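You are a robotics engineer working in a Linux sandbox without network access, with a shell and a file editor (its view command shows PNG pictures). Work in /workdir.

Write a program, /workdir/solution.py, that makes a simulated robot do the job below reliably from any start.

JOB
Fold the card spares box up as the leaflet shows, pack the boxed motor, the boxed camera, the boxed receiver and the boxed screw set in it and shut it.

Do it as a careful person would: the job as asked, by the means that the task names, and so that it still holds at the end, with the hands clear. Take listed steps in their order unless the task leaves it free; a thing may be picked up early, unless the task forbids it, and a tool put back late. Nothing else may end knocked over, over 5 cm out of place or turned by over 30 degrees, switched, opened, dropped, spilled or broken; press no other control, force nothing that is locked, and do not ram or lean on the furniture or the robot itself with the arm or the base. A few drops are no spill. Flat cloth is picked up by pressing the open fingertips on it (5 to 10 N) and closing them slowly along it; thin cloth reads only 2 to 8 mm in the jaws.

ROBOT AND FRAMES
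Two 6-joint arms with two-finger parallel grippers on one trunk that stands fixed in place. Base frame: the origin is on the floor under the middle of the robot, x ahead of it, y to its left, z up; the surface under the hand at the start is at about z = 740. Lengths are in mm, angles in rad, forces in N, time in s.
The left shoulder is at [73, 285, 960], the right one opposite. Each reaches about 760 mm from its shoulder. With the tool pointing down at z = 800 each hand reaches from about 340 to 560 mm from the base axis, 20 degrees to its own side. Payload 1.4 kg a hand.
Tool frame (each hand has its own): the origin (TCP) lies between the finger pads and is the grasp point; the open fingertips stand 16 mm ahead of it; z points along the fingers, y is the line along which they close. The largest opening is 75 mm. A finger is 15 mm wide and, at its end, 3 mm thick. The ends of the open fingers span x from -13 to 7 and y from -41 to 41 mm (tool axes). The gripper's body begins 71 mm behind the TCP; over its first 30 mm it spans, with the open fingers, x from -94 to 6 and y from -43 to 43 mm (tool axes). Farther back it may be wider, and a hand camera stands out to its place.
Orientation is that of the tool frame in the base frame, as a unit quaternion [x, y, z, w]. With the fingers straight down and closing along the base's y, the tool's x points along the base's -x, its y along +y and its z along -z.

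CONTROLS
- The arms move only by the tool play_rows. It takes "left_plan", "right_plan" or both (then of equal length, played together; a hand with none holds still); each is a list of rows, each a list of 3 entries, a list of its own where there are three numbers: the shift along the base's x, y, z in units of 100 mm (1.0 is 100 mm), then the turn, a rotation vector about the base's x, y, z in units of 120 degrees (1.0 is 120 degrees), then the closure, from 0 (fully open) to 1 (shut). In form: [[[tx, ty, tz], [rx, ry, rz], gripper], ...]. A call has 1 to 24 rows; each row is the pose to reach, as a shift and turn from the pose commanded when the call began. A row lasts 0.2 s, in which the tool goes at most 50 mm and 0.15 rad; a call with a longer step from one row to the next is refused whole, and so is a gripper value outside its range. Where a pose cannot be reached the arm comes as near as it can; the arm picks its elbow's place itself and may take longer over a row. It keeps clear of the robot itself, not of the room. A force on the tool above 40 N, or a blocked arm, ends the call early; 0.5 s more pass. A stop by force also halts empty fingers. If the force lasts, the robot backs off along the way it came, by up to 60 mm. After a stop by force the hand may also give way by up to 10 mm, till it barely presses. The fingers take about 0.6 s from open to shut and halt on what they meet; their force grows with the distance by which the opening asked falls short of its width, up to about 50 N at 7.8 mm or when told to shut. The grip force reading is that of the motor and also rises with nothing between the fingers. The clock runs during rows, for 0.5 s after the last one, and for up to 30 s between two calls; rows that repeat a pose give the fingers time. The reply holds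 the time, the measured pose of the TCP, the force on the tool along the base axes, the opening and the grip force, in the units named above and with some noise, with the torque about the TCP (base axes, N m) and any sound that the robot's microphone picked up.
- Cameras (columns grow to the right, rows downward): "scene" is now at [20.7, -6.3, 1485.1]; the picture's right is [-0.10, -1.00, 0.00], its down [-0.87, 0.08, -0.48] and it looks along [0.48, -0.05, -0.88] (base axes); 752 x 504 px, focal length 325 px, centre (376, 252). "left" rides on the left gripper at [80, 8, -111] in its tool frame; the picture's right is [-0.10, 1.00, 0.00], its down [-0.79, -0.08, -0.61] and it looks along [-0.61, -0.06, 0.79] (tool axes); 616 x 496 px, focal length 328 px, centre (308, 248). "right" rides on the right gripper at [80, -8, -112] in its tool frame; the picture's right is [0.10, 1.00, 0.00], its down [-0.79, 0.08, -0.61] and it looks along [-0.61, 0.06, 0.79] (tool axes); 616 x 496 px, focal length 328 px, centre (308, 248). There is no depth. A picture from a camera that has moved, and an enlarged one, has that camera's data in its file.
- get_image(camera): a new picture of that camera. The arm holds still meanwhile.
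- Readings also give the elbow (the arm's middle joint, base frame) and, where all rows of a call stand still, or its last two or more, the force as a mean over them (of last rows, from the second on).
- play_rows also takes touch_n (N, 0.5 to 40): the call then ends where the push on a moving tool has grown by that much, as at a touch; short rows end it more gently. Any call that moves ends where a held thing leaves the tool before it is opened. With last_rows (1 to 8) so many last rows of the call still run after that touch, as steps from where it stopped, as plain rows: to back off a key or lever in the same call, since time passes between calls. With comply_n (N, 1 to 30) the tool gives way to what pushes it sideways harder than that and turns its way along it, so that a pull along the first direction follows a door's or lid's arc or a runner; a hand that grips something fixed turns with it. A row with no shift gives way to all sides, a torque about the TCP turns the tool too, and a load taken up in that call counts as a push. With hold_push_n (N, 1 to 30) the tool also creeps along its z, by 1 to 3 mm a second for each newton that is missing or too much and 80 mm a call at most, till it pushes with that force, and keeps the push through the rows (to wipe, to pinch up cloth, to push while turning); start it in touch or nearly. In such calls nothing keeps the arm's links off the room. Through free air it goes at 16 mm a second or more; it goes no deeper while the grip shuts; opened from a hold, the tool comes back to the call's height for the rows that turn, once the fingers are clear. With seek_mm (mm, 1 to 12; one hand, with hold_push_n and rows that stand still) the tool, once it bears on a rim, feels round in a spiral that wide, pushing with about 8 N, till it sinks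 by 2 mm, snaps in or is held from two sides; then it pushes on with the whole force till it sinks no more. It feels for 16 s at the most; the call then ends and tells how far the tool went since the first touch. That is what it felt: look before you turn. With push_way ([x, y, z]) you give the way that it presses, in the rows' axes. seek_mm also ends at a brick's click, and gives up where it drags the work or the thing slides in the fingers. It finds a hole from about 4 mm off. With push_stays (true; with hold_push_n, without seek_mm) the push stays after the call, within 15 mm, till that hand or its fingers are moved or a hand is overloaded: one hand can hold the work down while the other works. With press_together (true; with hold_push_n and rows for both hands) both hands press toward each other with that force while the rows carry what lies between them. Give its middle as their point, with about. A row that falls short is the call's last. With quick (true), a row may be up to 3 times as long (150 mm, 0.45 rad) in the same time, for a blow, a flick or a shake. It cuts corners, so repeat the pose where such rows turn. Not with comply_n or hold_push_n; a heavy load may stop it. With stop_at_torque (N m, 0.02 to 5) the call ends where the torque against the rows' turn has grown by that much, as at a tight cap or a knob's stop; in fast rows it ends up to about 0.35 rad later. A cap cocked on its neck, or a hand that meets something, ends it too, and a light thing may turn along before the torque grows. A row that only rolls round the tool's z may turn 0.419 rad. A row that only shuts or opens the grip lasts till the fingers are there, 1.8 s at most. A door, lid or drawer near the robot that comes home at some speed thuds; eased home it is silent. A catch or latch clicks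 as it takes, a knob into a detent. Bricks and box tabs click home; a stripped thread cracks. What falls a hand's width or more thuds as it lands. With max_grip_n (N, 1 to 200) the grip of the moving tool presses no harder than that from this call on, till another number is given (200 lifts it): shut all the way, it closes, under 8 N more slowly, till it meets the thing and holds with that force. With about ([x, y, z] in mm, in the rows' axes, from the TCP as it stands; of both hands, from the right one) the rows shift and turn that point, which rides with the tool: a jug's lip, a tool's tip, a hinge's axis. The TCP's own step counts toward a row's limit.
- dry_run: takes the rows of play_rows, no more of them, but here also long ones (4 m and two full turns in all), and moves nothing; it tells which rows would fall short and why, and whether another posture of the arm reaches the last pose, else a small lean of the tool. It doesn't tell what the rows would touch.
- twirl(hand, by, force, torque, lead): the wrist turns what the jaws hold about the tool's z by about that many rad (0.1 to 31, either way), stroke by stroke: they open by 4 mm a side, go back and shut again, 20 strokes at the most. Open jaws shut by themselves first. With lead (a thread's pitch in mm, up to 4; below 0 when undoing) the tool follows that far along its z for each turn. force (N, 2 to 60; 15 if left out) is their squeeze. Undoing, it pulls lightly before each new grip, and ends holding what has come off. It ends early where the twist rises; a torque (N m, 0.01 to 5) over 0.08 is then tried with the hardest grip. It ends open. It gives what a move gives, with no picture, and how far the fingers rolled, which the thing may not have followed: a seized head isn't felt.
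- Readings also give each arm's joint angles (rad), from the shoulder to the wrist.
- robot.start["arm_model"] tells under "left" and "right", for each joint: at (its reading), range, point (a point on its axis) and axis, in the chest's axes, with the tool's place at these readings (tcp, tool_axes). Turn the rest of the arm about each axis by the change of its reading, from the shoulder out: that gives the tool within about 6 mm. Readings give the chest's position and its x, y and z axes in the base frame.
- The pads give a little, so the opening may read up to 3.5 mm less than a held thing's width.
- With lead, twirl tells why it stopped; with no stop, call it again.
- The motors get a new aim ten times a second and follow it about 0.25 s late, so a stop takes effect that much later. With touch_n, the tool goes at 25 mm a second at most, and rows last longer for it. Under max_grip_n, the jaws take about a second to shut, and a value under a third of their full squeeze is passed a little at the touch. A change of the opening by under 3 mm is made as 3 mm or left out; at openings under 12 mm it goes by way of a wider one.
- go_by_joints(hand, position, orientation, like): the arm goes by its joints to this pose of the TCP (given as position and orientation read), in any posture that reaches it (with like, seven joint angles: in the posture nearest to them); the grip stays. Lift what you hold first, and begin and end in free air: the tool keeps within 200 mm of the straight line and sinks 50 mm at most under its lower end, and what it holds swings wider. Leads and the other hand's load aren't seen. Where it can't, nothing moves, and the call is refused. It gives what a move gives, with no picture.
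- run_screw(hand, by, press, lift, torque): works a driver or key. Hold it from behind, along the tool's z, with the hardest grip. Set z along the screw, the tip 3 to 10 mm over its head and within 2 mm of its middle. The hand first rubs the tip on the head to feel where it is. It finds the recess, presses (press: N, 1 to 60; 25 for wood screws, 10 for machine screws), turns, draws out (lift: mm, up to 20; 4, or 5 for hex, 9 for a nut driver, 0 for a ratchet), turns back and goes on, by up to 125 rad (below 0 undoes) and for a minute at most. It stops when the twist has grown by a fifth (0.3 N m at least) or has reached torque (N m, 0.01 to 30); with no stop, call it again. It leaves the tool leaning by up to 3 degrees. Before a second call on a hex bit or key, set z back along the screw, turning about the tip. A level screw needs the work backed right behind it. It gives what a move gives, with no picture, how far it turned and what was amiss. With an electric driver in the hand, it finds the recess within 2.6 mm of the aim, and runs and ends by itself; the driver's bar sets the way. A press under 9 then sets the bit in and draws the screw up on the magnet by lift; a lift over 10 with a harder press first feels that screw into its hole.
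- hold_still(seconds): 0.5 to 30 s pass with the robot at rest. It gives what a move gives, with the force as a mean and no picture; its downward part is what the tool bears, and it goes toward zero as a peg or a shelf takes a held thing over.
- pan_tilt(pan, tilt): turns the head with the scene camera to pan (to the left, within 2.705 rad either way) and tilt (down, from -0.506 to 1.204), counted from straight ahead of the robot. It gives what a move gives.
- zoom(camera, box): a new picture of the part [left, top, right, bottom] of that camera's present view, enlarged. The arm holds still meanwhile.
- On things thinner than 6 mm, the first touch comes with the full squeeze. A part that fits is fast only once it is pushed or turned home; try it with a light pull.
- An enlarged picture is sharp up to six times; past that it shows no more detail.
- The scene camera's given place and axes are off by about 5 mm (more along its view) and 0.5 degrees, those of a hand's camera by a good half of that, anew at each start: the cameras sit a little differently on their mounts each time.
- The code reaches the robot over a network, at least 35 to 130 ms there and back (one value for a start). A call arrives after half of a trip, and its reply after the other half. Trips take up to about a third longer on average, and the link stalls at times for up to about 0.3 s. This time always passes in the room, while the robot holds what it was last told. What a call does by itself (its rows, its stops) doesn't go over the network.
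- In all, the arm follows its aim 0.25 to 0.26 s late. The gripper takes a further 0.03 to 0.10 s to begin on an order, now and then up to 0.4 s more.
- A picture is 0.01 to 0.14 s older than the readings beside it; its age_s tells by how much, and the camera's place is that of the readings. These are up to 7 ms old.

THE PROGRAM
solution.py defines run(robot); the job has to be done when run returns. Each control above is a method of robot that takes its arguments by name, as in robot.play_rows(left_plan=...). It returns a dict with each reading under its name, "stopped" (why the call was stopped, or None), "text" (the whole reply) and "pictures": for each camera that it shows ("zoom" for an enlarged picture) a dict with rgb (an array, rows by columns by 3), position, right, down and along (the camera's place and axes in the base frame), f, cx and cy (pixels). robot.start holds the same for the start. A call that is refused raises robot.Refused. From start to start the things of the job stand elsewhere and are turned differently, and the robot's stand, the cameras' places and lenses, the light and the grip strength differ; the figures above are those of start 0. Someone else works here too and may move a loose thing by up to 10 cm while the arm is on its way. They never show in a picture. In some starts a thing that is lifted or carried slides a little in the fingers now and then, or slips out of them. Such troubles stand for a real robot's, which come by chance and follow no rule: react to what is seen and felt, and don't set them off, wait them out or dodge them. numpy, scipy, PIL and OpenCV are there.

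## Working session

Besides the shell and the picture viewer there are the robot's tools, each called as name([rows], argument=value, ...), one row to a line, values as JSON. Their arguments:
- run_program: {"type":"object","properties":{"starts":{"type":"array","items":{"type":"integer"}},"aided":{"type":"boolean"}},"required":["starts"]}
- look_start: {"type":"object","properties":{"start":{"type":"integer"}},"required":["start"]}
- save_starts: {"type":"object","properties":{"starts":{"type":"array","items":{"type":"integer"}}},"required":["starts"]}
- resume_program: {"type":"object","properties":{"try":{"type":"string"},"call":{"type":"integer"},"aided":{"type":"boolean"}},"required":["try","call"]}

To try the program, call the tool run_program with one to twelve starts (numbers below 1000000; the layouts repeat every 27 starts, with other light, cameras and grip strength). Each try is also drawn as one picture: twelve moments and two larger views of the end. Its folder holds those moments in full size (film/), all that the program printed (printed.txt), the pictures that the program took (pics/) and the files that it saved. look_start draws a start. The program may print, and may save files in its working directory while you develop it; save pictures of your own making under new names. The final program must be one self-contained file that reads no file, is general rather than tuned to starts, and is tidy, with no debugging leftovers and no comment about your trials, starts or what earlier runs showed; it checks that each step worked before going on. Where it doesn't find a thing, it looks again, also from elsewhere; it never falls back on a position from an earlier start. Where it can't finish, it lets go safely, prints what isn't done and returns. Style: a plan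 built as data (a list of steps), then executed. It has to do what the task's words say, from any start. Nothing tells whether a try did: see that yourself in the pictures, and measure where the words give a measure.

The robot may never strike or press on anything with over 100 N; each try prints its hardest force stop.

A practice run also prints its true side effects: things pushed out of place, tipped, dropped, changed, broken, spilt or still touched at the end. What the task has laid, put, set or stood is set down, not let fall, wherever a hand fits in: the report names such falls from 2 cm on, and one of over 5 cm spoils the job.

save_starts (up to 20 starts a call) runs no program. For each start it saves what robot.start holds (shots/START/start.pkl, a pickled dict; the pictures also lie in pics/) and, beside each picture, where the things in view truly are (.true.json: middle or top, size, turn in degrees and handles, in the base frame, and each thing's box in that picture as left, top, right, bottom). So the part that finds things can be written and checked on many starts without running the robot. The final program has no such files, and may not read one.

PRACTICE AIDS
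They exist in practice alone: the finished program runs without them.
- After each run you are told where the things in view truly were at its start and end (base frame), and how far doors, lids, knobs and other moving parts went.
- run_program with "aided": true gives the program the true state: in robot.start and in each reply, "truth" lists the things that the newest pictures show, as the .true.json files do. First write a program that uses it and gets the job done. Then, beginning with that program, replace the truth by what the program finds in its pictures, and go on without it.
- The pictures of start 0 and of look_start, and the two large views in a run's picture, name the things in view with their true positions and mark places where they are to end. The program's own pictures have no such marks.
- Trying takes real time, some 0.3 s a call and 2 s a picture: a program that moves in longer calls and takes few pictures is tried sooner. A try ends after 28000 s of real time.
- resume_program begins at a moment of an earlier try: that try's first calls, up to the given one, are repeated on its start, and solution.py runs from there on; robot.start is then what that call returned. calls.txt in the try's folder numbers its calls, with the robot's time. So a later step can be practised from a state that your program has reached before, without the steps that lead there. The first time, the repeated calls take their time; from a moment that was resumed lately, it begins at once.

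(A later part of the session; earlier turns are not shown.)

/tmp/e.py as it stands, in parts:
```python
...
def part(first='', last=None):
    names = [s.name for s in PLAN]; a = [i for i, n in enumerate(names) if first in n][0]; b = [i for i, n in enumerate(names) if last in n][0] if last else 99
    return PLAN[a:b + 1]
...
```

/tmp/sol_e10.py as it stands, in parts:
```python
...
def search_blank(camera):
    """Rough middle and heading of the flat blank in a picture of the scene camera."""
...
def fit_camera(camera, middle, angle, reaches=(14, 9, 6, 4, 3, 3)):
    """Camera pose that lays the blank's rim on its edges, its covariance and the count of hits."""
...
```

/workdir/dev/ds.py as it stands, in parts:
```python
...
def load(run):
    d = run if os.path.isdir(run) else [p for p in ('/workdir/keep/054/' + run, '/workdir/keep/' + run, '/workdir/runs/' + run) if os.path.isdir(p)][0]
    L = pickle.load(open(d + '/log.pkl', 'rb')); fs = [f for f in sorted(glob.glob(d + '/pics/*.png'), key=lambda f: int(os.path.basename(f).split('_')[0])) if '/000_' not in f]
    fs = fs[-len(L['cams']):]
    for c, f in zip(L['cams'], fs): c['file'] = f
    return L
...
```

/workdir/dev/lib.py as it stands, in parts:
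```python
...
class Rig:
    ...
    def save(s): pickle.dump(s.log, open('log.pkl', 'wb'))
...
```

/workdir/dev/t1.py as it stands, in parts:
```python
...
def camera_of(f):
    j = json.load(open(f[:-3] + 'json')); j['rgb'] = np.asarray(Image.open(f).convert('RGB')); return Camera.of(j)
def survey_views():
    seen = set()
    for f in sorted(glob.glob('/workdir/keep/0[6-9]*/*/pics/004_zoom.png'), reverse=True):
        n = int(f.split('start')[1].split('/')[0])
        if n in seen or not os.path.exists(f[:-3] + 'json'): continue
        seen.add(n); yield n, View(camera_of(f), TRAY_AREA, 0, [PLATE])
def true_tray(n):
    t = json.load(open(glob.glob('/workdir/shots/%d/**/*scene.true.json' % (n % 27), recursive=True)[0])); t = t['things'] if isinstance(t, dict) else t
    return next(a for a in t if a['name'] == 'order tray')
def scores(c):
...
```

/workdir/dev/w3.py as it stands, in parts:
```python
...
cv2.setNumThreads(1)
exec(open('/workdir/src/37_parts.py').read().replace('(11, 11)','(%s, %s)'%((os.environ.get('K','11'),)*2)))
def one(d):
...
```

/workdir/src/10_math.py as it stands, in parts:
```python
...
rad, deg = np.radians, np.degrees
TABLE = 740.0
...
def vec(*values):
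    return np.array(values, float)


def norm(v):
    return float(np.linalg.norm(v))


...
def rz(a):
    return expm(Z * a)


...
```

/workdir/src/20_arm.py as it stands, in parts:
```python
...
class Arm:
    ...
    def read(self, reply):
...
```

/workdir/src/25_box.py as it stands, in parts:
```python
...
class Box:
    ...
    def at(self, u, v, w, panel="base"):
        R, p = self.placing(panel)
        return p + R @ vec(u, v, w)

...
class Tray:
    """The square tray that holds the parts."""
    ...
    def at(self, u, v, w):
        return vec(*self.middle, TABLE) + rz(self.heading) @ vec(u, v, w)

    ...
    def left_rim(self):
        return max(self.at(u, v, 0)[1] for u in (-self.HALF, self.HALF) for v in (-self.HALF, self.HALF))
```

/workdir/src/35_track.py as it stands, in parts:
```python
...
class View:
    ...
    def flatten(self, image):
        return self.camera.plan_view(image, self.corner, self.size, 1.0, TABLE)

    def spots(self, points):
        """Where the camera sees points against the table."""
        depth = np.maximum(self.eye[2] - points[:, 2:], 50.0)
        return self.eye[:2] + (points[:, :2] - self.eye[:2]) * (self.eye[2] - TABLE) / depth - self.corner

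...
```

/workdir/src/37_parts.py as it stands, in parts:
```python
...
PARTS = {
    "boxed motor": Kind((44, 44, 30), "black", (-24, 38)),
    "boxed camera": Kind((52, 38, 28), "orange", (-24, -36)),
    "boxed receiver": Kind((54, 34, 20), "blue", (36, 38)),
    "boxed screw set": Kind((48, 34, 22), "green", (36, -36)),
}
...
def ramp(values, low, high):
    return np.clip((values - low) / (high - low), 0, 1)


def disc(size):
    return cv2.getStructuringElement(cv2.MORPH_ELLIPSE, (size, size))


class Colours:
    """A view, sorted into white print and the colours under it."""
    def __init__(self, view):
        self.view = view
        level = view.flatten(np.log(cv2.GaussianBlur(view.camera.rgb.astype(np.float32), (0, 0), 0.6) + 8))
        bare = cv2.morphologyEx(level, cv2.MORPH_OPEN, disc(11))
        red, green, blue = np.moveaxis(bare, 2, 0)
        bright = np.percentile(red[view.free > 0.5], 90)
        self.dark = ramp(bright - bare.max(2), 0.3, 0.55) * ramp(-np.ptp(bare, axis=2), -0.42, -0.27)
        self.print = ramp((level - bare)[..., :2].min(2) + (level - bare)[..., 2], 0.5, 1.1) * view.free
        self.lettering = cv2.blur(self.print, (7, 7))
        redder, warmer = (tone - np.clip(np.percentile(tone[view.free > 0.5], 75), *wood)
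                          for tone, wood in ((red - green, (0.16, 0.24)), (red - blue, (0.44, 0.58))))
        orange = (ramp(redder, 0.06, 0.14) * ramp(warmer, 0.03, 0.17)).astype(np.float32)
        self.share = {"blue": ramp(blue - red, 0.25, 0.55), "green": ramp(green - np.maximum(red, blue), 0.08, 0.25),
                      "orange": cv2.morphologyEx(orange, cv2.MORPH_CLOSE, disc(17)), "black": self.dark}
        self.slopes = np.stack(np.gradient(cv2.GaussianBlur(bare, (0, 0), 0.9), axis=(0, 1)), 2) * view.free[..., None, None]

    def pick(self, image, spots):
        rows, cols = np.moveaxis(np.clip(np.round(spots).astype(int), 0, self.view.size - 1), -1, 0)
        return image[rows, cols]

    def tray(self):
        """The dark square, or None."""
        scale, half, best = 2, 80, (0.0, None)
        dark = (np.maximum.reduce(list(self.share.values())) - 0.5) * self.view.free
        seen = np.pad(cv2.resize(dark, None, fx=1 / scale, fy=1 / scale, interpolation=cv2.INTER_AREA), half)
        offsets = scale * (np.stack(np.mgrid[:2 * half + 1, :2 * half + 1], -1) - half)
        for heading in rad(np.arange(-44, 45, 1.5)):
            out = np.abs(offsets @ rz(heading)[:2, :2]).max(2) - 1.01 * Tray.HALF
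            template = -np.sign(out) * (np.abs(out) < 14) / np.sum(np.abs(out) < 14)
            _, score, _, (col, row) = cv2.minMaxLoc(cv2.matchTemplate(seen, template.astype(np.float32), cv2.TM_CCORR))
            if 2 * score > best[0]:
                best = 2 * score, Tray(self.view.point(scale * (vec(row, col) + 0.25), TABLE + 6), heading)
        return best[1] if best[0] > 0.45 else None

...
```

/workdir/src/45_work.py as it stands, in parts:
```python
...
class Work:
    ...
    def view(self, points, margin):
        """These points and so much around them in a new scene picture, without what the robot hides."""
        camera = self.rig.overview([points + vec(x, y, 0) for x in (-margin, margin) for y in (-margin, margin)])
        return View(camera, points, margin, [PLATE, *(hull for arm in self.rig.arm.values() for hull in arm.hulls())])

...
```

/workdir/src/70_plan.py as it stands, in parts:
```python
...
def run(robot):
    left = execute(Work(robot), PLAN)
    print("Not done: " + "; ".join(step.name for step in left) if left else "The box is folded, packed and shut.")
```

View /workdir/pics/m.png

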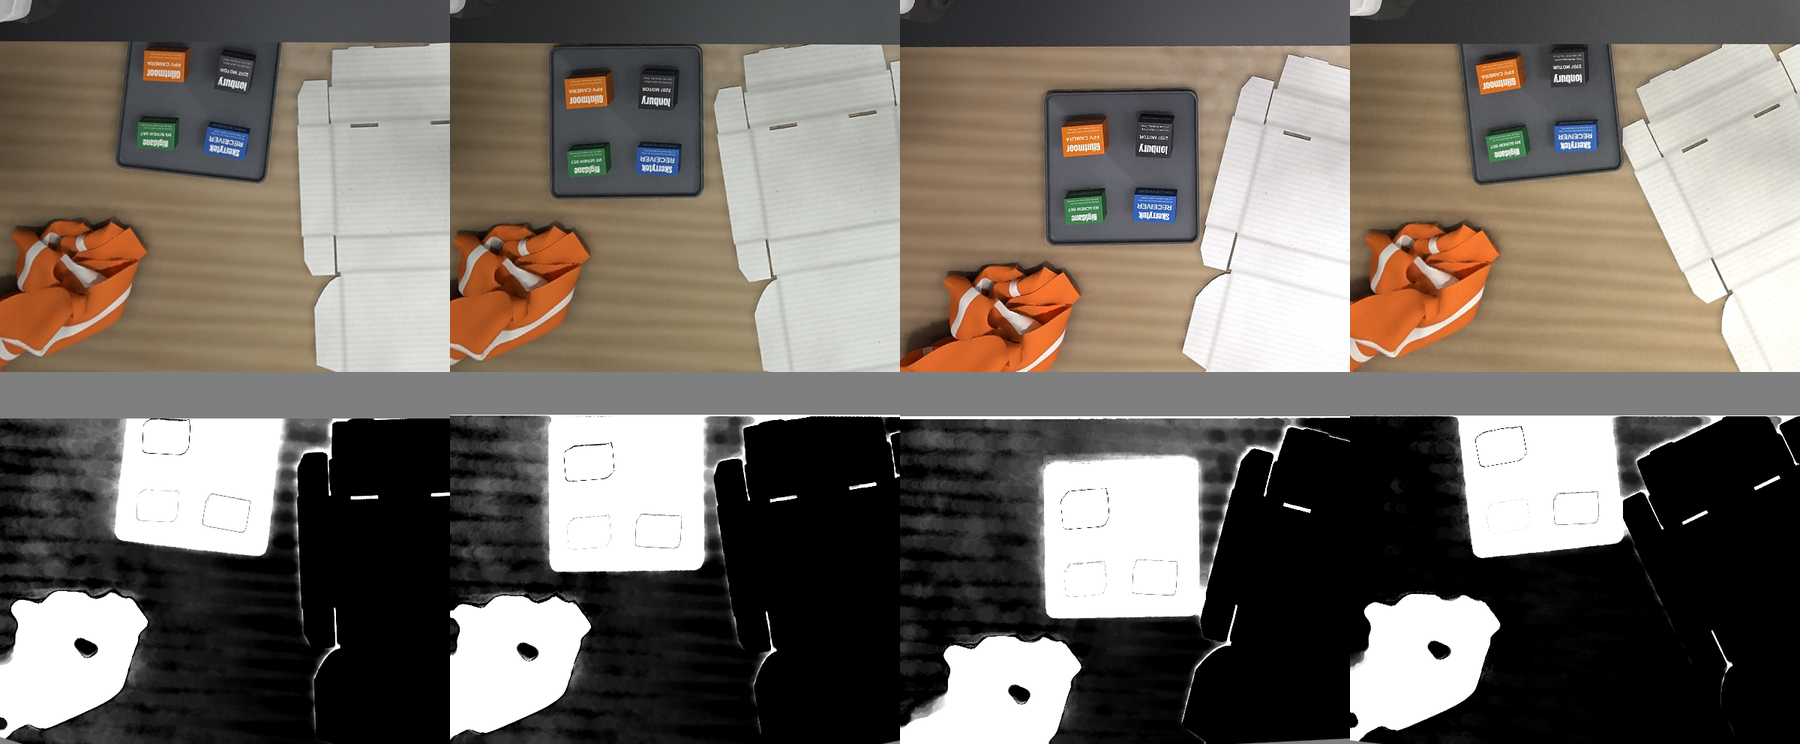

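```bash
cd /workdir; export OMP_NUM_THREADS=1 OPENBLAS_NUM_THREADS=1; cat > dev/t2.py <<'EOF'
import sys
__name__ = 'x'
exec(open('/workdir/dev/t1.py').read())
scale, half = 2, 80
offsets = scale * (np.stack(np.mgrid[:2 * half + 1, :2 * half + 1], -1) - half)
HS = rad(np.arange(-44, 45, 1.5)); TP = []
for heading in HS:
    out = np.abs(offsets @ rz(heading)[:2, :2]).max(2) - 1.01 * Tray.HALF
    TP.append((-np.sign(out) * (np.abs(out) < 14) / np.sum(np.abs(out) < 14)).astype(np.float32))
def both(c, dark, T):
    seen = np.pad(cv2.resize((dark * c.view.free).astype(np.float32), None, fx=.5, fy=.5, interpolation=cv2.INTER_AREA), half)
    M = 2 * np.array([cv2.matchTemplate(seen, t, cv2.TM_CCORR) for t in TP]); m = M.max(0)
    spot = c.view.spots(vec(*T['centre'][:2], TABLE + 6)[None])[0] / 2
    near = np.hypot(*(np.mgrid[:m.shape[0], :m.shape[1]] - spot[:, None, None])) < 25
    return m[near].max(), m[~near].max()
def variants(c):
    every = np.maximum.reduce(list(c.share.values()))
    cool = np.maximum.reduce([c.share[k] for k in ('blue', 'green', 'black')])
    return [every - .5, ramp(every, .5, .9) - .5, ramp(cool, .5, .9) - .5, ramp(cool, .35, .75) - .5]
R = []
for n, v in survey_views():
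    c = Colours(v); T = true_tray(n); R.append([(n, *both(c, d, T)) for d in variants(c)])
R = np.array(R); np.set_printoptions(precision=2)
for k in range(R.shape[1]):
    r = R[:, k]; print(k, 'true low', r[np.argsort(r[:, 1])[:6], :2].tolist().__repr__()[:0], [(int(a), round(b, 2)) for a, b, _ in r[np.argsort(r[:, 1])[:6]]], 'false high', np.sort(r[:, 2])[-4:], 'least gap', np.sort(r[:, 1] - r[:, 2])[:4])
EOF
python3 dev/t2.py | sed 's/np.float64//g'
```

```text
0 true low  [(252, (0.41)), (11, (0.49)), (25, (0.49)), (236, (0.53)), (9, (0.55)), (226, (0.56))] false high [0.4  0.4  0.41 0.43] least gap [0.19 0.21 0.24 0.25]
1 true low  [(252, (0.55)), (128, (0.61)), (236, (0.62)), (9, (0.62)), (20, (0.63)), (11, (0.65))] false high [0.43 0.43 0.43 0.44] least gap [0.26 0.27 0.27 0.29]
2 true low  [(252, (0.55)), (128, (0.61)), (236, (0.62)), (9, (0.62)), (20, (0.63)), (11, (0.65))] false high [0.4  0.41 0.42 0.43] least gap [0.23 0.24 0.25 0.25]
3 true low  [(252, (0.48)), (11, (0.56)), (25, (0.58)), (236, (0.59)), (9, (0.6)), (128, (0.61))] false high [0.4  0.4  0.42 0.42] least gap [0.21 0.24 0.25 0.25]
```

```bash
cd /workdir; export OMP_NUM_THREADS=1 OPENBLAS_NUM_THREADS=1; cat > dev/t3.py <<'EOF'
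import sys
__name__ = 'x'
exec(open('/workdir/dev/t1.py').read())
R = []; k = int(sys.argv[1])
for i, (n, v) in enumerate(survey_views()):
    if i % 2 != k: continue
    c = Colours(v); T = true_tray(n); t = Tray(T['centre'][:2], rad(T['yaw']))
    level = v.flatten(np.log(cv2.GaussianBlur(v.camera.rgb.astype(np.float32), (0, 0), 0.6) + 8)); bare = cv2.morphologyEx(level, cv2.MORPH_OPEN, disc(11))
    red, green, blue = np.moveaxis(bare, 2, 0); free = v.free > .5; bright = np.percentile(red[free], 90)
    ring = lambda r: v.spots(np.array([t.at(a * x + b * r, a * r * 0 + b * x + a * r, 3) for x in np.linspace(-70, 70, 15) for a, b in ((1, 0), (-1, 0), (0, 1), (0, -1))]))
    i_, o_ = ring(84), ring(114); i_, o_ = i_[c.pick(free, i_)], o_[c.pick(free, o_)]
    th = json.load(open(glob.glob('/workdir/shots/%d/**/*scene.true.json' % (n % 27), recursive=True)[0])); th = th['things'] if isinstance(th, dict) else th
    sc = []
    for name, kind in PARTS.items():
        s, p = c.part(kind, None, False); tt = [a for a in th if a['name'] == name]
        sc.append(s if not tt or norm(p.middle - tt[0]['centre'][:2]) < 25 else -s)
    R.append((n, np.percentile((red - blue)[free], 75), np.median(c.pick(red - blue, o_)), np.median(c.pick(red - blue, i_)), np.median(bright - c.pick(bare.max(2), o_)), np.median(bright - c.pick(bare.max(2), i_)), *sc))
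np.save('/tmp/t3_%d.npy' % k, np.array(R))
EOF
(python3 dev/t3.py 0 & python3 dev/t3.py 1; wait); python3 - <<'EOF'
import numpy as np
R=np.r_[np.load('/tmp/t3_0.npy'),np.load('/tmp/t3_1.npy')]
for k,name in enumerate(['wood75','warm out','warm in','dark out','dark in','motor','camera','receiver','screws'],1):
    o=np.argsort(R[:,k]); print(name,' '.join('%.2f(%d)'%(R[i,k],R[i,0]) for i in o[:4]),'| med %.2f |'%np.median(R[:,k]),' '.join('%.2f(%d)'%(R[i,k],R[i,0]) for i in o[-3:]))
EOF
```

```text
wood75 0.39(11) 0.39(252) 0.40(109) 0.40(25) | med 0.53 | 0.62(125) 0.64(218) 0.64(12)
warm out 0.30(226) 0.34(252) 0.34(11) 0.34(25) | med 0.46 | 0.57(1) 0.58(125) 0.59(12)
warm in -0.09(252) -0.08(11) -0.08(25) -0.07(109) | med 0.05 | 0.16(237) 0.16(12) 0.17(218)
dark out 0.27(237) 0.30(127) 0.31(19) 0.31(235) | med 0.40 | 0.53(117) 0.55(37) 0.56(108)
dark in 0.76(237) 0.79(127) 0.79(13) 0.80(219) | med 0.93 | 1.07(138) 1.08(216) 1.13(12)
motor 1.18(128) 1.25(226) 1.25(264) 1.26(37) | med 1.42 | 1.47(2) 1.47(238) 1.48(216)
camera 1.31(126) 1.32(226) 1.34(264) 1.34(221) | med 1.41 | 1.48(12) 1.50(117) 1.51(225)
receiver 1.20(126) 1.23(264) 1.23(219) 1.24(3) | med 1.34 | 1.41(15) 1.41(12) 1.41(225)
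screws 1.32(221) 1.32(256) 1.32(133) 1.32(264) | med 1.38 | 1.42(31) 1.42(28) 1.43(2)
```

```bash
cd /workdir; export OMP_NUM_THREADS=1 OPENBLAS_NUM_THREADS=1; python3 - <<'EOF'
def sub(f, a, b, n=1):
    s = open(f).read(); assert s.count(a) == n, (f, a, s.count(a)); open(f, 'w').write(s.replace(a, b))
P='src/37_parts.py'
sub(P, '''        orange = (ramp(redder''', '''        self.grey = ramp(bright - bare.max(2), 0.4, 0.6) * ramp(-warmer, 0.2, 0.33)
        orange = (ramp(redder''')
sub(P, '''        dark = (np.maximum.reduce(list(self.share.values())) - 0.5) * self.view.free
        seen = np.pad(cv2.resize(dark, None,''', '''        grey = ((self.grey - 0.5) * self.view.free).astype(np.float32)
        seen = np.pad(cv2.resize(grey, None,''')
sub(P, '"""The dark square, or None."""', '"""The dark grey square, or None; the robot\'s own plate may hide a third of its rim."""')
sub(P, 'best[0] > 0.45', 'best[0] > 0.4')
EOF
cat > dev/t4.py <<'EOF'
import sys
src_ = open('/workdir/dev/t2.py').read(); exec(src_[:src_.index('R = []')])
R = []
for n, v in survey_views():
    c = Colours(v); T = true_tray(n); t = c.tray(); (s, old), _ = scores(c)
    R.append((n, *both(c, c.grey - .5, T), norm(t.middle - T['centre'][:2]), abs((deg(t.heading) - T['yaw'] + 45) % 90 - 45), norm(t.middle - old.middle), t.left_rim() - old.left_rim()))
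r = np.array(R); np.set_printoptions(precision=2)
print('true low', r[np.argsort(r[:, 1])[:5], :2].ravel(), 'false high', np.sort(r[:, 2])[-4:], 'gap', np.sort(r[:, 1] - r[:, 2])[:3], 'err', np.sort(r[:, 3])[-3:], np.sort(r[:, 4])[-3:], 'vs old', np.sort(r[:, 5])[-3:], r[:, 6].mean(), r[:, 6].min(), r[:, 6].max())
EOF
python3 dev/t4.py
```

```text
true low [128.     0.62  20.     0.63 252.     0.63 236.     0.65   9.     0.65] false high [0.44 0.44 0.44 0.45] gap [0.24 0.24 0.26] err [15.29 17.99 19.01] [1.5 1.5 1.5] vs old [2.81 2.81 2.81] -0.09729175802372048 -4.250332217792305 4.2505069661328605
```

```bash
cd /workdir; export OMP_NUM_THREADS=1 OPENBLAS_NUM_THREADS=1
cat > dev/t5.py <<'EOF'
import sys
__name__ = 'x'
exec(open('/workdir/dev/t1.py').read())
R = []; k = int(sys.argv[1]); seen = set()
for i, f in enumerate(sorted(glob.glob('/workdir/keep/0[6-9]*/*/pics/002_zoom.png'), reverse=True)):
    n = int(f.split('start')[1].split('/')[0])
    if n in seen: continue
    seen.add(n)
    if len(seen) % 2 != k: continue
    m, a = search_blank(camera_of(f)); _, _, hits = fit_camera(camera_of(f.replace('002', '003')), m, a); R.append((hits, n))
print(sorted(R)[:6], np.median(R, 0)[0])
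EOF
(python3 dev/t5.py 0 & python3 dev/t5.py 1; wait); python3 - <<'EOF'
import glob,re,numpy as np
M=[];C=[];S=[];F={}
for f in sorted(glob.glob('/workdir/keep/0[78]*/*/out.txt')):
    step=''; run=f.split('/')[-2]
    for l in open(f):
        if l.startswith('MARK'): step=l[5:].split(' call')[0]
        m=re.search(r'(LOOK|HELD) \S+ m([\d.]+)',l)
        if m: M.append((float(m.group(2)),run,step))
        m=re.search(r'(left|right) misfit \[(.*)\]',l)
        if m: v=np.array(m.group(2).split(),float); C.append((round(np.median(v),2),len(v),run))
        m=re.search(r'sight (.*) (True|False) (\d\.\d\d) ',l)
        if m: S.append((float(m.group(3)),m.group(1)[6:],run))
        if l.startswith('FAILED') and run[:3]>='079': F.setdefault(l[7:110].strip(),[]).append(run)
print('match',sorted(M)[:8],len(M)); print('misfit',sorted(C)[-4:],'views',sorted(C,key=lambda c:c[1])[:6]); print('sight',sorted(S)[:6])
for k,v in F.items(): print(k,v)
EOF
cat keep/083/*/printed.txt keep/084/*/printed.txt | sort | uniq -c | cut -c1-160
```

```text
[(557, 119), (559, 227), (570, 236), (571, 128), (578, 109), (581, 11)] 611.5
[(513, 10), (516, 226), (518, 118), (519, 37), (585, 1), (588, 20)] 612.0
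match [(0.46, '087_start256', 'fold the right back ear in 0'), (0.5, '081_start128', 'fold the left wing in 0'), (0.5, '082_start133', 'fold the left wing in 0'), (0.51, '070_start21', 'fold the left wing in 0'), (0.51, '070_start9', 'roll the inner wall over 0'), (0.51, '081_start129', 'shut the lid 0'), (0.51, '087_start264', 'fold the left wing in 0'), (0.52, '070_start9', 'shut the lid 0')] 1927
misfit [(np.float64(1.3), 8, '081_start117'), (np.float64(1.4), 8, '071_start18'), (np.float64(1.4), 8, '079_start117'), (np.float64(2.1), 8, '087_start241')] views [(np.float64(1.2), 6, '070_start25'), (np.float64(0.95), 8, '070_start10'), (np.float64(0.95), 8, '070_start10'), (np.float64(0.65), 8, '070_start11'), (np.float64(0.95), 8, '070_start11'), (np.float64(0.85), 8, '070_start14')]
sight [(0.97, 'camera', '071_start8'), (0.99, 'screw set', '071_start8'), (1.0, 'camera', '071_start2'), (1.15, 'camera', '070_start22'), (1.16, 'camera', '071_start20'), (1.18, 'screw set', '071_start8')]
fold the right side up the left hand did not get hold of the right side ['079_start117', '079_start117', '079_start117']
firm the right back ear stopped in row 3 (left hand): the force on the tool passed its limit at 40 N (t ['079_start130']
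fold the left side up the left hand did not get hold of the left side ['081_start128']
pack the boxed motor a pose was out of reach ['081_start128', '081_start128']
pack the boxed screw set stopped in row 6 (right hand): the held thing left the tool; the commanded pos ['081_start146']
find the blank and the tray the flat blank and the tray are not both to be seen ['087_start252', '087_start252', '087_start252']
      1 Not done: pack the boxed camera; pack the boxed receiver; pack the boxed screw set; shut the lid; press the front wall home
     23 The box is folded, packed and shut.
      1 pack the boxed motor: stopped in row 9 (right hand): the held thing left the tool; the commanded pose is now the measured one
      1 pack the boxed screw set: stopped in row 5 (right hand): the held thing left the tool; the commanded pose is now the measured one
      1 pack the boxed screw set: stopped in row 7 (right hand): the held thing left the tool; the commanded pose is now the measured one
      1 pack the boxed screw set: the right hand did not get hold of the boxed screw set
```

```bash
cd /workdir; export OMP_NUM_THREADS=1 OPENBLAS_NUM_THREADS=1; python3 dev/final.py && python3 -c "import solution; print('ok')"; wc solution.py; awk 'length>130' solution.py | wc -l; grep -n -E "dbg|truth|\bsee\(|mark\(|open\(|imwrite|\.save" solution.py | head; python3 -m pyflakes solution.py 2>&1 | head; ls runs | tail -5
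```

```text
2278 lines; longest [129, 130, 130] over 130: 0
ok
  2277  14121 108730 solution.py
0
python3.13: No module named pyflakes
087_start241
087_start242
087_start252
087_start256
087_start264
```

```bash
cd /workdir; cp solution.py keep/solution_088_clean.py; cp -r src keep/src_088; sed -n 1,60p solution.py; tail -150 solution.py
```

```text
"""Fold the card spares box, pack the four boxed parts in it and shut it.

PLAN, at the end of this file, lists the steps; each has an action and a check. The hand cameras are first set against
the flat blank, which tells where the fingertips truly are. After every step a model of the box is fitted to a picture
of the scene camera, and a step whose check fails is done again. Lengths are in mm, forces in N, folds in degrees.
"""

import re
from collections import namedtuple

import cv2
import numpy as np
from scipy.ndimage import map_coordinates
from scipy.optimize import least_squares
from scipy.spatial.transform import Rotation

# ---------------------------------------------------------------- geometry

X, Y, Z = np.eye(3)
rad, deg = np.radians, np.degrees
TABLE = 740.0


class Failed(Exception):
    """A step could not be done."""


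class Stopped(Failed):
    """The robot ended a move early."""


def vec(*values):
    return np.array(values, float)


def norm(v):
    return float(np.linalg.norm(v))


def unit(v):
    return np.asarray(v, float) / max(norm(v), 1e-9)


def expm(v):
    return cv2.Rodrigues(np.asarray(v, float))[0]


def logm(R):
    return Rotation.from_matrix(R).as_rotvec()


def rx(a):
    return expm(X * a)


def ry(a):
    return expm(Y * a)


def rz(a):
        "right wing": turned(near(352), 248, -2),
        "left wing": turned(near(350), max(side + 180, 135), 24),
        "second raise": fixed(near(361), side + 145, -8),
        "packing": fixed(near(340), side + 145, -15),
        "shutting": turned(near(358), side + 160, 35),
        "middle": turned(near(345), side + 240, 15),
    }


# A check tells by how much (mm or degrees) the work is better than a step has to leave it.

def finished(thing):
    return lambda work: 0 if thing in work.finished else -np.inf


def lies_at(place):
    return lambda work: max(-LEEWAY, nearness(work.box, *work.place(place)))


def folded(panel, least):
    return lambda work: work.box.folds[panel] - least


def upright(work):
    return min(work.box.folds[hand + " side"] for hand in HANDS) - 80


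def packed(name):
    """A part that fell into the box is taken up again and set down, if the fingers can get at it."""
    def check(work):
        return min(room(work.box, work.parts[name]), 0 if name in work.finished else -1) if work.sight([name]) else -np.inf
    return check


def shut(work):
    """The lid's front edge sinks by 2.5 mm a degree."""
    return 2.5 * (lid_angle(work) - 176)


def lid_straight(work):
    return 0 if lid_angle(work) > AJAR else 18 - work.box.folds["lid"]


# A step whose check gives spare or more beforehand is left out; mending lists what comes before a new try of it.
Step = namedtuple("Step", "name action arguments check spare mending", defaults=(np.inf, ()))
TRIES, LEEWAY = 3, 6.0

LID_FLAPS = [
    Step("fold the tuck in", fold_flap, ("tuck", (-12, 30, 17), (58, 20, -40, -1), 25, 108, 1, 62, "middle"),
         folded("tuck", 45), 0),
    Step("fold the right wing in", fold_flap, ("right wing", (-58, 56, 36), (22, 20, 20, 1), 50, 150, 2, 88),
         folded("right wing", 81), 0),
    Step("fold the left wing in", fold_flap, ("left wing", (-40, 38, 17), (0, 20, -28, -1), 50, 150, 2, 88),
         folded("left wing", 81), 0),
    Step("stand the lid up again", raise_lid, ("second raise", 16, 93.2, "packing"), folded("back wall", 30), 0),
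]

SEATING = Step("seat the front wall", press_home, (), finished("click"))

LID_MENDING = [
    SEATING,
    Step("lay the lid back", lay_lid_back, (), lid_straight, 0),
    *LID_FLAPS,
]

SHUTTING = Step("shut the lid", shut_lid, (), shut, 0, LID_MENDING)


def packing(name):
    fetching = Step("set the box in place for the " + name, fetch_box, (name,), lies_at("packing"), -5)
    return [fetching, Step("pack the " + name, pack, (name,), packed(name), mending=[fetching])]


PLAN = [
    Step("find the blank and the tray", survey, (), finished("survey")),
    Step("lay the blank straight", lay_blank, (), lies_at("flat"), 0),
    Step("fold the left side up", fold_side, ("left side", "one side up"), folded("left side", 72)),
    Step("fold the right side up", fold_side, ("right side", "folding"), folded("right side", 72)),
    Step("fold the left front ear in", fold_ear, ("left", "front"), folded("left front ear", 58)),
    Step("fold the right front ear in", fold_ear, ("right", "front"), folded("right front ear", 58)),
    Step("fold the left back ear in", fold_ear, ("left", "back"), folded("left back ear", 58)),
    Step("fold the right back ear in", fold_ear, ("right", "back"), folded("right back ear", 58)),
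    Step("set the box back in place", set_back, ("folding",), lies_at("folding"), 0),
    Step("raise the front wall", raise_front, (), folded("front wall", 35)),
    Step("set the sides upright", straighten_sides, (), upright),
    Step("roll the inner wall over", roll_front, (), finished("click")),
    SEATING,
    Step("firm the left back ear", firm_ear, ("left",), folded("left back ear", 81), 7),
    Step("firm the right back ear", firm_ear, ("right",), folded("right back ear", 81), 7),
    Step("raise the back wall and lid", raise_lid, ("first raise", 18, 129.8), folded("back wall", 30)),
    *LID_FLAPS,
    *(step for name in PARTS for step in packing(name)),
    SHUTTING,
    Step("press the front wall home", press_home, (), shut, mending=[SHUTTING]),
]


def retreat(rig):
    """Open both hands where they are, draw them back and park them."""
    for _ in range(3):
        try:
            for hand in HANDS:
                pose = rig.goal(hand)
                if pose[0][2] < TABLE + 200:
                    if 1 < rig.arm[hand].width < 60 and rig.arm[hand].grip > 8:
                        pose = (*pose[:2], min(FULL_OPENING, rig.arm[hand].width + 22))
                    away = drawn_back(pose, 30)
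                    rig.move({hand: [pose[:3]] * 3 + [away, lifted(away, 60)]}, 60, max_grip_n=200)
            park(rig)
            return
        except Stopped:
            pass


def attempt(work, step):
    """Try a step once and look at the outcome; its check's result."""
    try:
        step.action(work, *step.arguments)
        park(work.rig)
    except (Failed, work.rig.robot.Refused) as trouble:
        print("%s: %s" % (step.name, trouble))
        retreat(work.rig)
    try:
        if work.box:
            work.look()
        return step.check(work)
    except Failed as trouble:
        print("%s: %s" % (step.name, trouble))
        return -np.inf


def execute(work, plan):
    """Do the steps in order, each again while its check fails; returns those that are not done."""
    for index, step in enumerate(plan):
        if step.spare < np.inf and step.check(work) >= step.spare:
            continue
        for count in range(TRIES):
            if count:
                execute(work, step.mending)
            result = -np.inf if work.spoilt else attempt(work, step)
            if result >= 0:
                break
        if result < -LEEWAY:
            return plan[index:]
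    return []


def run(robot):
    left = execute(Work(robot), PLAN)
    print("Not done: " + "; ".join(step.name for step in left) if left else "The box is folded, packed and shut.")
```

```bash
cd /workdir; cmp solution.py keep/solution_088_clean.py && echo same; ls runs | tail -3
```

```text
same
087_start252
087_start256
087_start264
```

run_program(starts=[270,271,272,273,274,275,276,277,278,279,280,281], aided=false)

```text
start 270: the program ran to its end; ended at 1223 s after 457 calls; force stops 0; side effects: none; picture: runs/088_start270/film.png
truly, at the start (base frame, mm): card spares box middle [415.0, 50.0, 741.0], turned -67.0 degrees; boxed motor middle [338.0, -191.0, 759.0], turned -84.0 degrees; card spares box inside top [416.0, 50.0, 743.0], turned -67.0 degrees; boxed camera middle [354.0, -279.0, 758.0], turned -76.0 degrees; boxed receiver middle [429.0, -176.0, 754.0], turned -83.0 degrees; boxed screw set middle [445.0, -265.0, 755.0], turned -76.0 degrees; order tray middle [392.0, -228.0, 745.0], turned -80.0 degrees; card spares box wall top middle [300.0, 0.0, 741.0], turned to -0.0 degrees (shut 90.0, open 0.0); card spares box inner wall middle [277.0, -10.0, 741.0], turned to 0.0 degrees (shut 90.0, open 0.0); card spares box front wall middle [324.0, 10.0, 741.0], turned to -0.0 degrees (shut 90.0, open 0.0); card spares box left front ear middle [274.0, 119.0, 741.0], turned to -0.0 degrees (shut 90.0, open 0.0); card spares box left side middle [368.0, 159.0, 741.0], turned to 0.0 degrees (shut 90.0, open 0.0); card spares box right front ear middle [368.0, -100.0, 741.0], turned to -0.0 degrees (shut 90.0, open 0.0); landing pad middle [607.0, -363.0, 764.0], its own corners [[616.0, -369.0, 741.0], [533.0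, -275.0, 750.0], [596.0, -312.0, 830.0], [711.0, -477.0, 741.0]], 19% lying open; card spares box right side middle [462.0, -60.0, 741.0], turned to 0.0 degrees (shut 90.0, open 0.0); card spares box back wall middle [506.0, 89.0, 741.0], turned to -0.0 degrees (shut 90.0, open 0.0)
truly, at the end (base frame, mm): card spares box middle [371.0, 45.0, 742.0], turned -94.0 degrees; boxed motor middle [352.0, 83.0, 758.0], turned -94.0 degrees; card spares box inside top [373.0, 45.0, 743.0], turned -94.0 degrees; boxed camera middle [347.0, 11.0, 757.0], turned -93.0 degrees; boxed receiver middle [412.0, 79.0, 753.0], turned -95.0 degrees; boxed screw set middle [406.0, 6.0, 754.0], turned -94.0 degrees; order tray middle [392.0, -230.0, 745.0], turned -80.0 degrees; card spares box left side middle [378.0, 141.0, 764.0], turned to 89.8 degrees (shut 90.0, open 0.0); card spares box left lid wing middle [383.0, 137.0, 766.0], turned to 87.9 degrees (shut 90.0, open 0.0); card spares box wall top middle [298.0, 50.0, 786.0], turned to 95.1 degrees (shut 90.0, open 0.0); card spares box left back ear middle [450.0, 111.0, 764.0], turned to 89.4 degrees (shut 90.0, open 0.0); card spares box front wall middle [295.0, 50.0, 764.0], turned to 89.4 degrees (shut 90.0, open 0.0); card spares box inner wall middle [301.0, 49.0, 764.0], turned to 85.5 degrees (shut 90.0, open 0.0); card spares box lid middle [378.0, 44.0, 783.0], turned to 95.3 degrees (shut 90.0, open 0.0); card spares box lid flap middle [306.0, 49.0, 762.0], turned to 82.5 degrees (shut 90.0, open 0.0); landing pad middle [607.0, -363.0, 764.0], its own corners [[616.0, -369.0, 741.0], [533.0, -275.0, 750.0], [596.0, -312.0, 830.0], [711.0, -477.0, 741.0]], 19% lying open
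truly, parts that move: card spares box wall top turns from 90 (shut) to 0 (open) degrees: -0 at the start, -0 to 97.7 on the way, 95.1 at the end; card spares box inner wall turns from 90 (shut) to 0 (open) degrees: 0 at the start, 0 to 108.3 on the way, 85.5 at the end; card spares box front wall turns from 90 (shut) to 0 (open) degrees: -0 at the start, -0 to 96.7 on the way, 89.4 at the end; card spares box left front ear turns from 90 (shut) to 0 (open) degrees: -0 at the start, -20.5 to 139 on the way, 89.6 at the end; card spares box left side turns from 90 (shut) to 0 (open) degrees: 0 at the start, 0 to 145 on the way, 89.8 at the end; card spares box right front ear turns from 90 (shut) to 0 (open) degrees: -0 at the start, -13.5 to 154.6 on the way, 89.6 at the end; card spares box right side turns from 90 (shut) to 0 (open) degrees: 0 at the start, 0 to 142.5 on the way, 89.8 at the end; card spares box back wall turns from 90 (shut) to 0 (open) degrees: -0 at the start, -0.1 to 90.7 on the way, 87.3 at the end
The box is folded, packed and shut.

start 271: the program ran to its end; ended at 1204 s after 463 calls; force stops 0; side effects: none; picture: runs/088_start271/film.png
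truly, at the start (base frame, mm): card spares box middle [364.0, 94.0, 741.0], turned -83.0 degrees; boxed motor middle [292.0, -143.0, 759.0], turned -96.0 degrees; card spares box inside top [366.0, 94.0, 743.0], turned -83.0 degrees; boxed camera middle [289.0, -233.0, 758.0], turned -88.0 degrees; boxed receiver middle [384.0, -148.0, 754.0], turned -96.0 degrees; boxed screw set middle [381.0, -238.0, 755.0], turned -88.0 degrees; card spares box front wall middle [266.0, 82.0, 741.0], turned to -0.0 degrees (shut 90.0, open 0.0); card spares box wall top middle [240.0, 79.0, 741.0], turned to -0.0 degrees (shut 90.0, open 0.0); card spares box right front ear middle [277.0, -36.0, 741.0], turned to -0.0 degrees (shut 90.0, open 0.0); card spares box inner wall middle [215.0, 76.0, 741.0], turned to 0.0 degrees (shut 90.0, open 0.0); card spares box right side middle [378.0, -24.0, 741.0], turned to 0.0 degrees (shut 90.0, open 0.0); order tray middle [337.0, -191.0, 745.0], turned -92.0 degrees; card spares box left front ear middle [249.0, 200.0, 741.0], turned to -0.0 degrees (shut 90.0, open 0.0); card spares box left side middle [350.0, 212.0, 741.0], turned to 0.0 degrees (shut 90.0, open 0.0); card spares box back wall middle [463.0, 106.0, 741.0], turned to -0.0 degrees (shut 90.0, open 0.0); card spares box right back ear middle [476.0, -12.0, 741.0], turned to 0.0 degrees (shut 90.0, open 0.0)
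truly, at the end (base frame, mm): card spares box middle [355.0, 69.0, 741.0], turned -92.0 degrees; boxed motor middle [334.0, 108.0, 758.0], turned -93.0 degrees; card spares box inside top [357.0, 69.0, 743.0], turned -92.0 degrees; boxed camera middle [332.0, 33.0, 757.0], turned -93.0 degrees; boxed receiver middle [394.0, 105.0, 753.0], turned -92.0 degrees; boxed screw set middle [391.0, 29.0, 754.0], turned -91.0 degrees; card spares box left side middle [358.0, 166.0, 764.0], turned to 89.8 degrees (shut 90.0, open 0.0); order tray middle [337.0, -191.0, 745.0], turned -92.0 degrees; card spares box left lid wing middle [363.0, 161.0, 766.0], turned to 87.8 degrees (shut 90.0, open 0.0); card spares box left back ear middle [431.0, 138.0, 764.0], turned to 89.4 degrees (shut 90.0, open 0.0); card spares box wall top middle [282.0, 71.0, 786.0], turned to 95.0 degrees (shut 90.0, open 0.0); card spares box lid middle [362.0, 69.0, 783.0], turned to 95.3 degrees (shut 90.0, open 0.0); card spares box front wall middle [278.0, 71.0, 764.0], turned to 89.5 degrees (shut 90.0, open 0.0); card spares box inner wall middle [285.0, 71.0, 764.0], turned to 85.5 degrees (shut 90.0, open 0.0); landing pad middle [557.0, -363.0, 764.0], its own corners [[566.0, -369.0, 741.0], [483.0, -275.0, 750.0], [546.0, -312.0, 830.0], [661.0, -477.0, 741.0]], 19% lying open; card spares box lid flap middle [289.0, 71.0, 762.0], turned to 82.6 degrees (shut 90.0, open 0.0)
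truly, parts that move: card spares box front wall turns from 90 (shut) to 0 (open) degrees: -0 at the start, -0 to 96.3 on the way, 89.5 at the end; card spares box wall top turns from 90 (shut) to 0 (open) degrees: -0 at the start, -0 to 97.7 on the way, 95 at the end; card spares box right front ear turns from 90 (shut) to 0 (open) degrees: -0 at the start, -23.7 to 157.1 on the way, 89.6 at the end; card spares box inner wall turns from 90 (shut) to 0 (open) degrees: 0 at the start, 0 to 109.4 on the way, 85.5 at the end; card spares box right side turns from 90 (shut) to 0 (open) degrees: 0 at the start, 0 to 146.2 on the way, 89.8 at the end; card spares box left front ear turns from 90 (shut) to 0 (open) degrees: -0 at the start, -20.6 to 140.4 on the way, 89.6 at the end; card spares box left side turns from 90 (shut) to 0 (open) degrees: 0 at the start, 0 to 145.1 on the way, 89.8 at the end; card spares box back wall turns from 90 (shut) to 0 (open) degrees: -0 at the start, -0 to 90.7 on the way, 87.3 at the end
The box is folded, packed and shut.

start 272: the program ran to its end; ended at 1199 s after 450 calls; force stops 0; side effects: none; picture: runs/088_start272/film.png
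truly, at the start (base frame, mm): card spares box middle [474.0, 155.0, 741.0], turned -65.0 degrees; boxed motor middle [394.0, -116.0, 759.0], turned -90.0 degrees; card spares box inside top [475.0, 155.0, 743.0], turned -65.0 degrees; boxed camera middle [401.0, -206.0, 758.0], turned -82.0 degrees; boxed receiver middle [486.0, -112.0, 754.0], turned -89.0 degrees; boxed screw set middle [492.0, -202.0, 755.0], turned -82.0 degrees; card spares box inner wall middle [337.0, 91.0, 741.0], turned to 0.0 degrees (shut 90.0, open 0.0); card spares box wall top middle [360.0, 102.0, 741.0], turned to -0.0 degrees (shut 90.0, open 0.0); card spares box front wall middle [384.0, 112.0, 741.0], turned to -0.0 degrees (shut 90.0, open 0.0); card spares box left front ear middle [331.0, 219.0, 741.0], turned to -0.0 degrees (shut 90.0, open 0.0); card spares box right front ear middle [432.0, 4.0, 741.0], turned to -0.0 degrees (shut 90.0, open 0.0); order tray middle [443.0, -159.0, 745.0], turned -86.0 degrees; card spares box left side middle [423.0, 262.0, 741.0], turned to 0.0 degrees (shut 90.0, open 0.0); card spares box right side middle [524.0, 47.0, 741.0], turned to 0.0 degrees (shut 90.0, open 0.0); card spares box back wall middle [564.0, 197.0, 741.0], turned to -0.0 degrees (shut 90.0, open 0.0); card spares box left back ear middle [513.0, 304.0, 741.0], turned to 0.0 degrees (shut 90.0, open 0.0)
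truly, at the end (base frame, mm): card spares box middle [360.0, 103.0, 742.0], turned -87.0 degrees; card spares box inside top [362.0, 103.0, 743.0], turned -87.0 degrees; boxed receiver middle [396.0, 142.0, 753.0], turned -87.0 degrees; boxed screw set middle [398.0, 67.0, 754.0], turned -87.0 degrees; card spares box left side middle [355.0, 199.0, 764.0], turned to 90.0 degrees (shut 90.0, open 0.0); card spares box left lid wing middle [360.0, 195.0, 766.0], turned to 87.9 degrees (shut 90.0, open 0.0); card spares box left back ear middle [430.0, 177.0, 764.0], turned to 89.4 degrees (shut 90.0, open 0.0); card spares box wall top middle [287.0, 99.0, 786.0], turned to 95.1 degrees (shut 90.0, open 0.0); card spares box lid middle [367.0, 103.0, 783.0], turned to 95.3 degrees (shut 90.0, open 0.0); card spares box inner wall middle [290.0, 99.0, 764.0], turned to 85.5 degrees (shut 90.0, open 0.0); card spares box front wall middle [284.0, 98.0, 764.0], turned to 89.4 degrees (shut 90.0, open 0.0); card spares box lid flap middle [295.0, 99.0, 762.0], turned to 82.5 degrees (shut 90.0, open 0.0); order tray middle [443.0, -159.0, 745.0], turned -86.0 degrees; card spares box back wall middle [438.0, 107.0, 764.0], turned to 87.4 degrees (shut 90.0, open 0.0); card spares box right front ear middle [291.0, 31.0, 764.0], turned to 89.6 degrees (shut 90.0, open 0.0); card spares box right back ear middle [437.0, 35.0, 764.0], turned to 89.4 degrees (shut 90.0, open 0.0)
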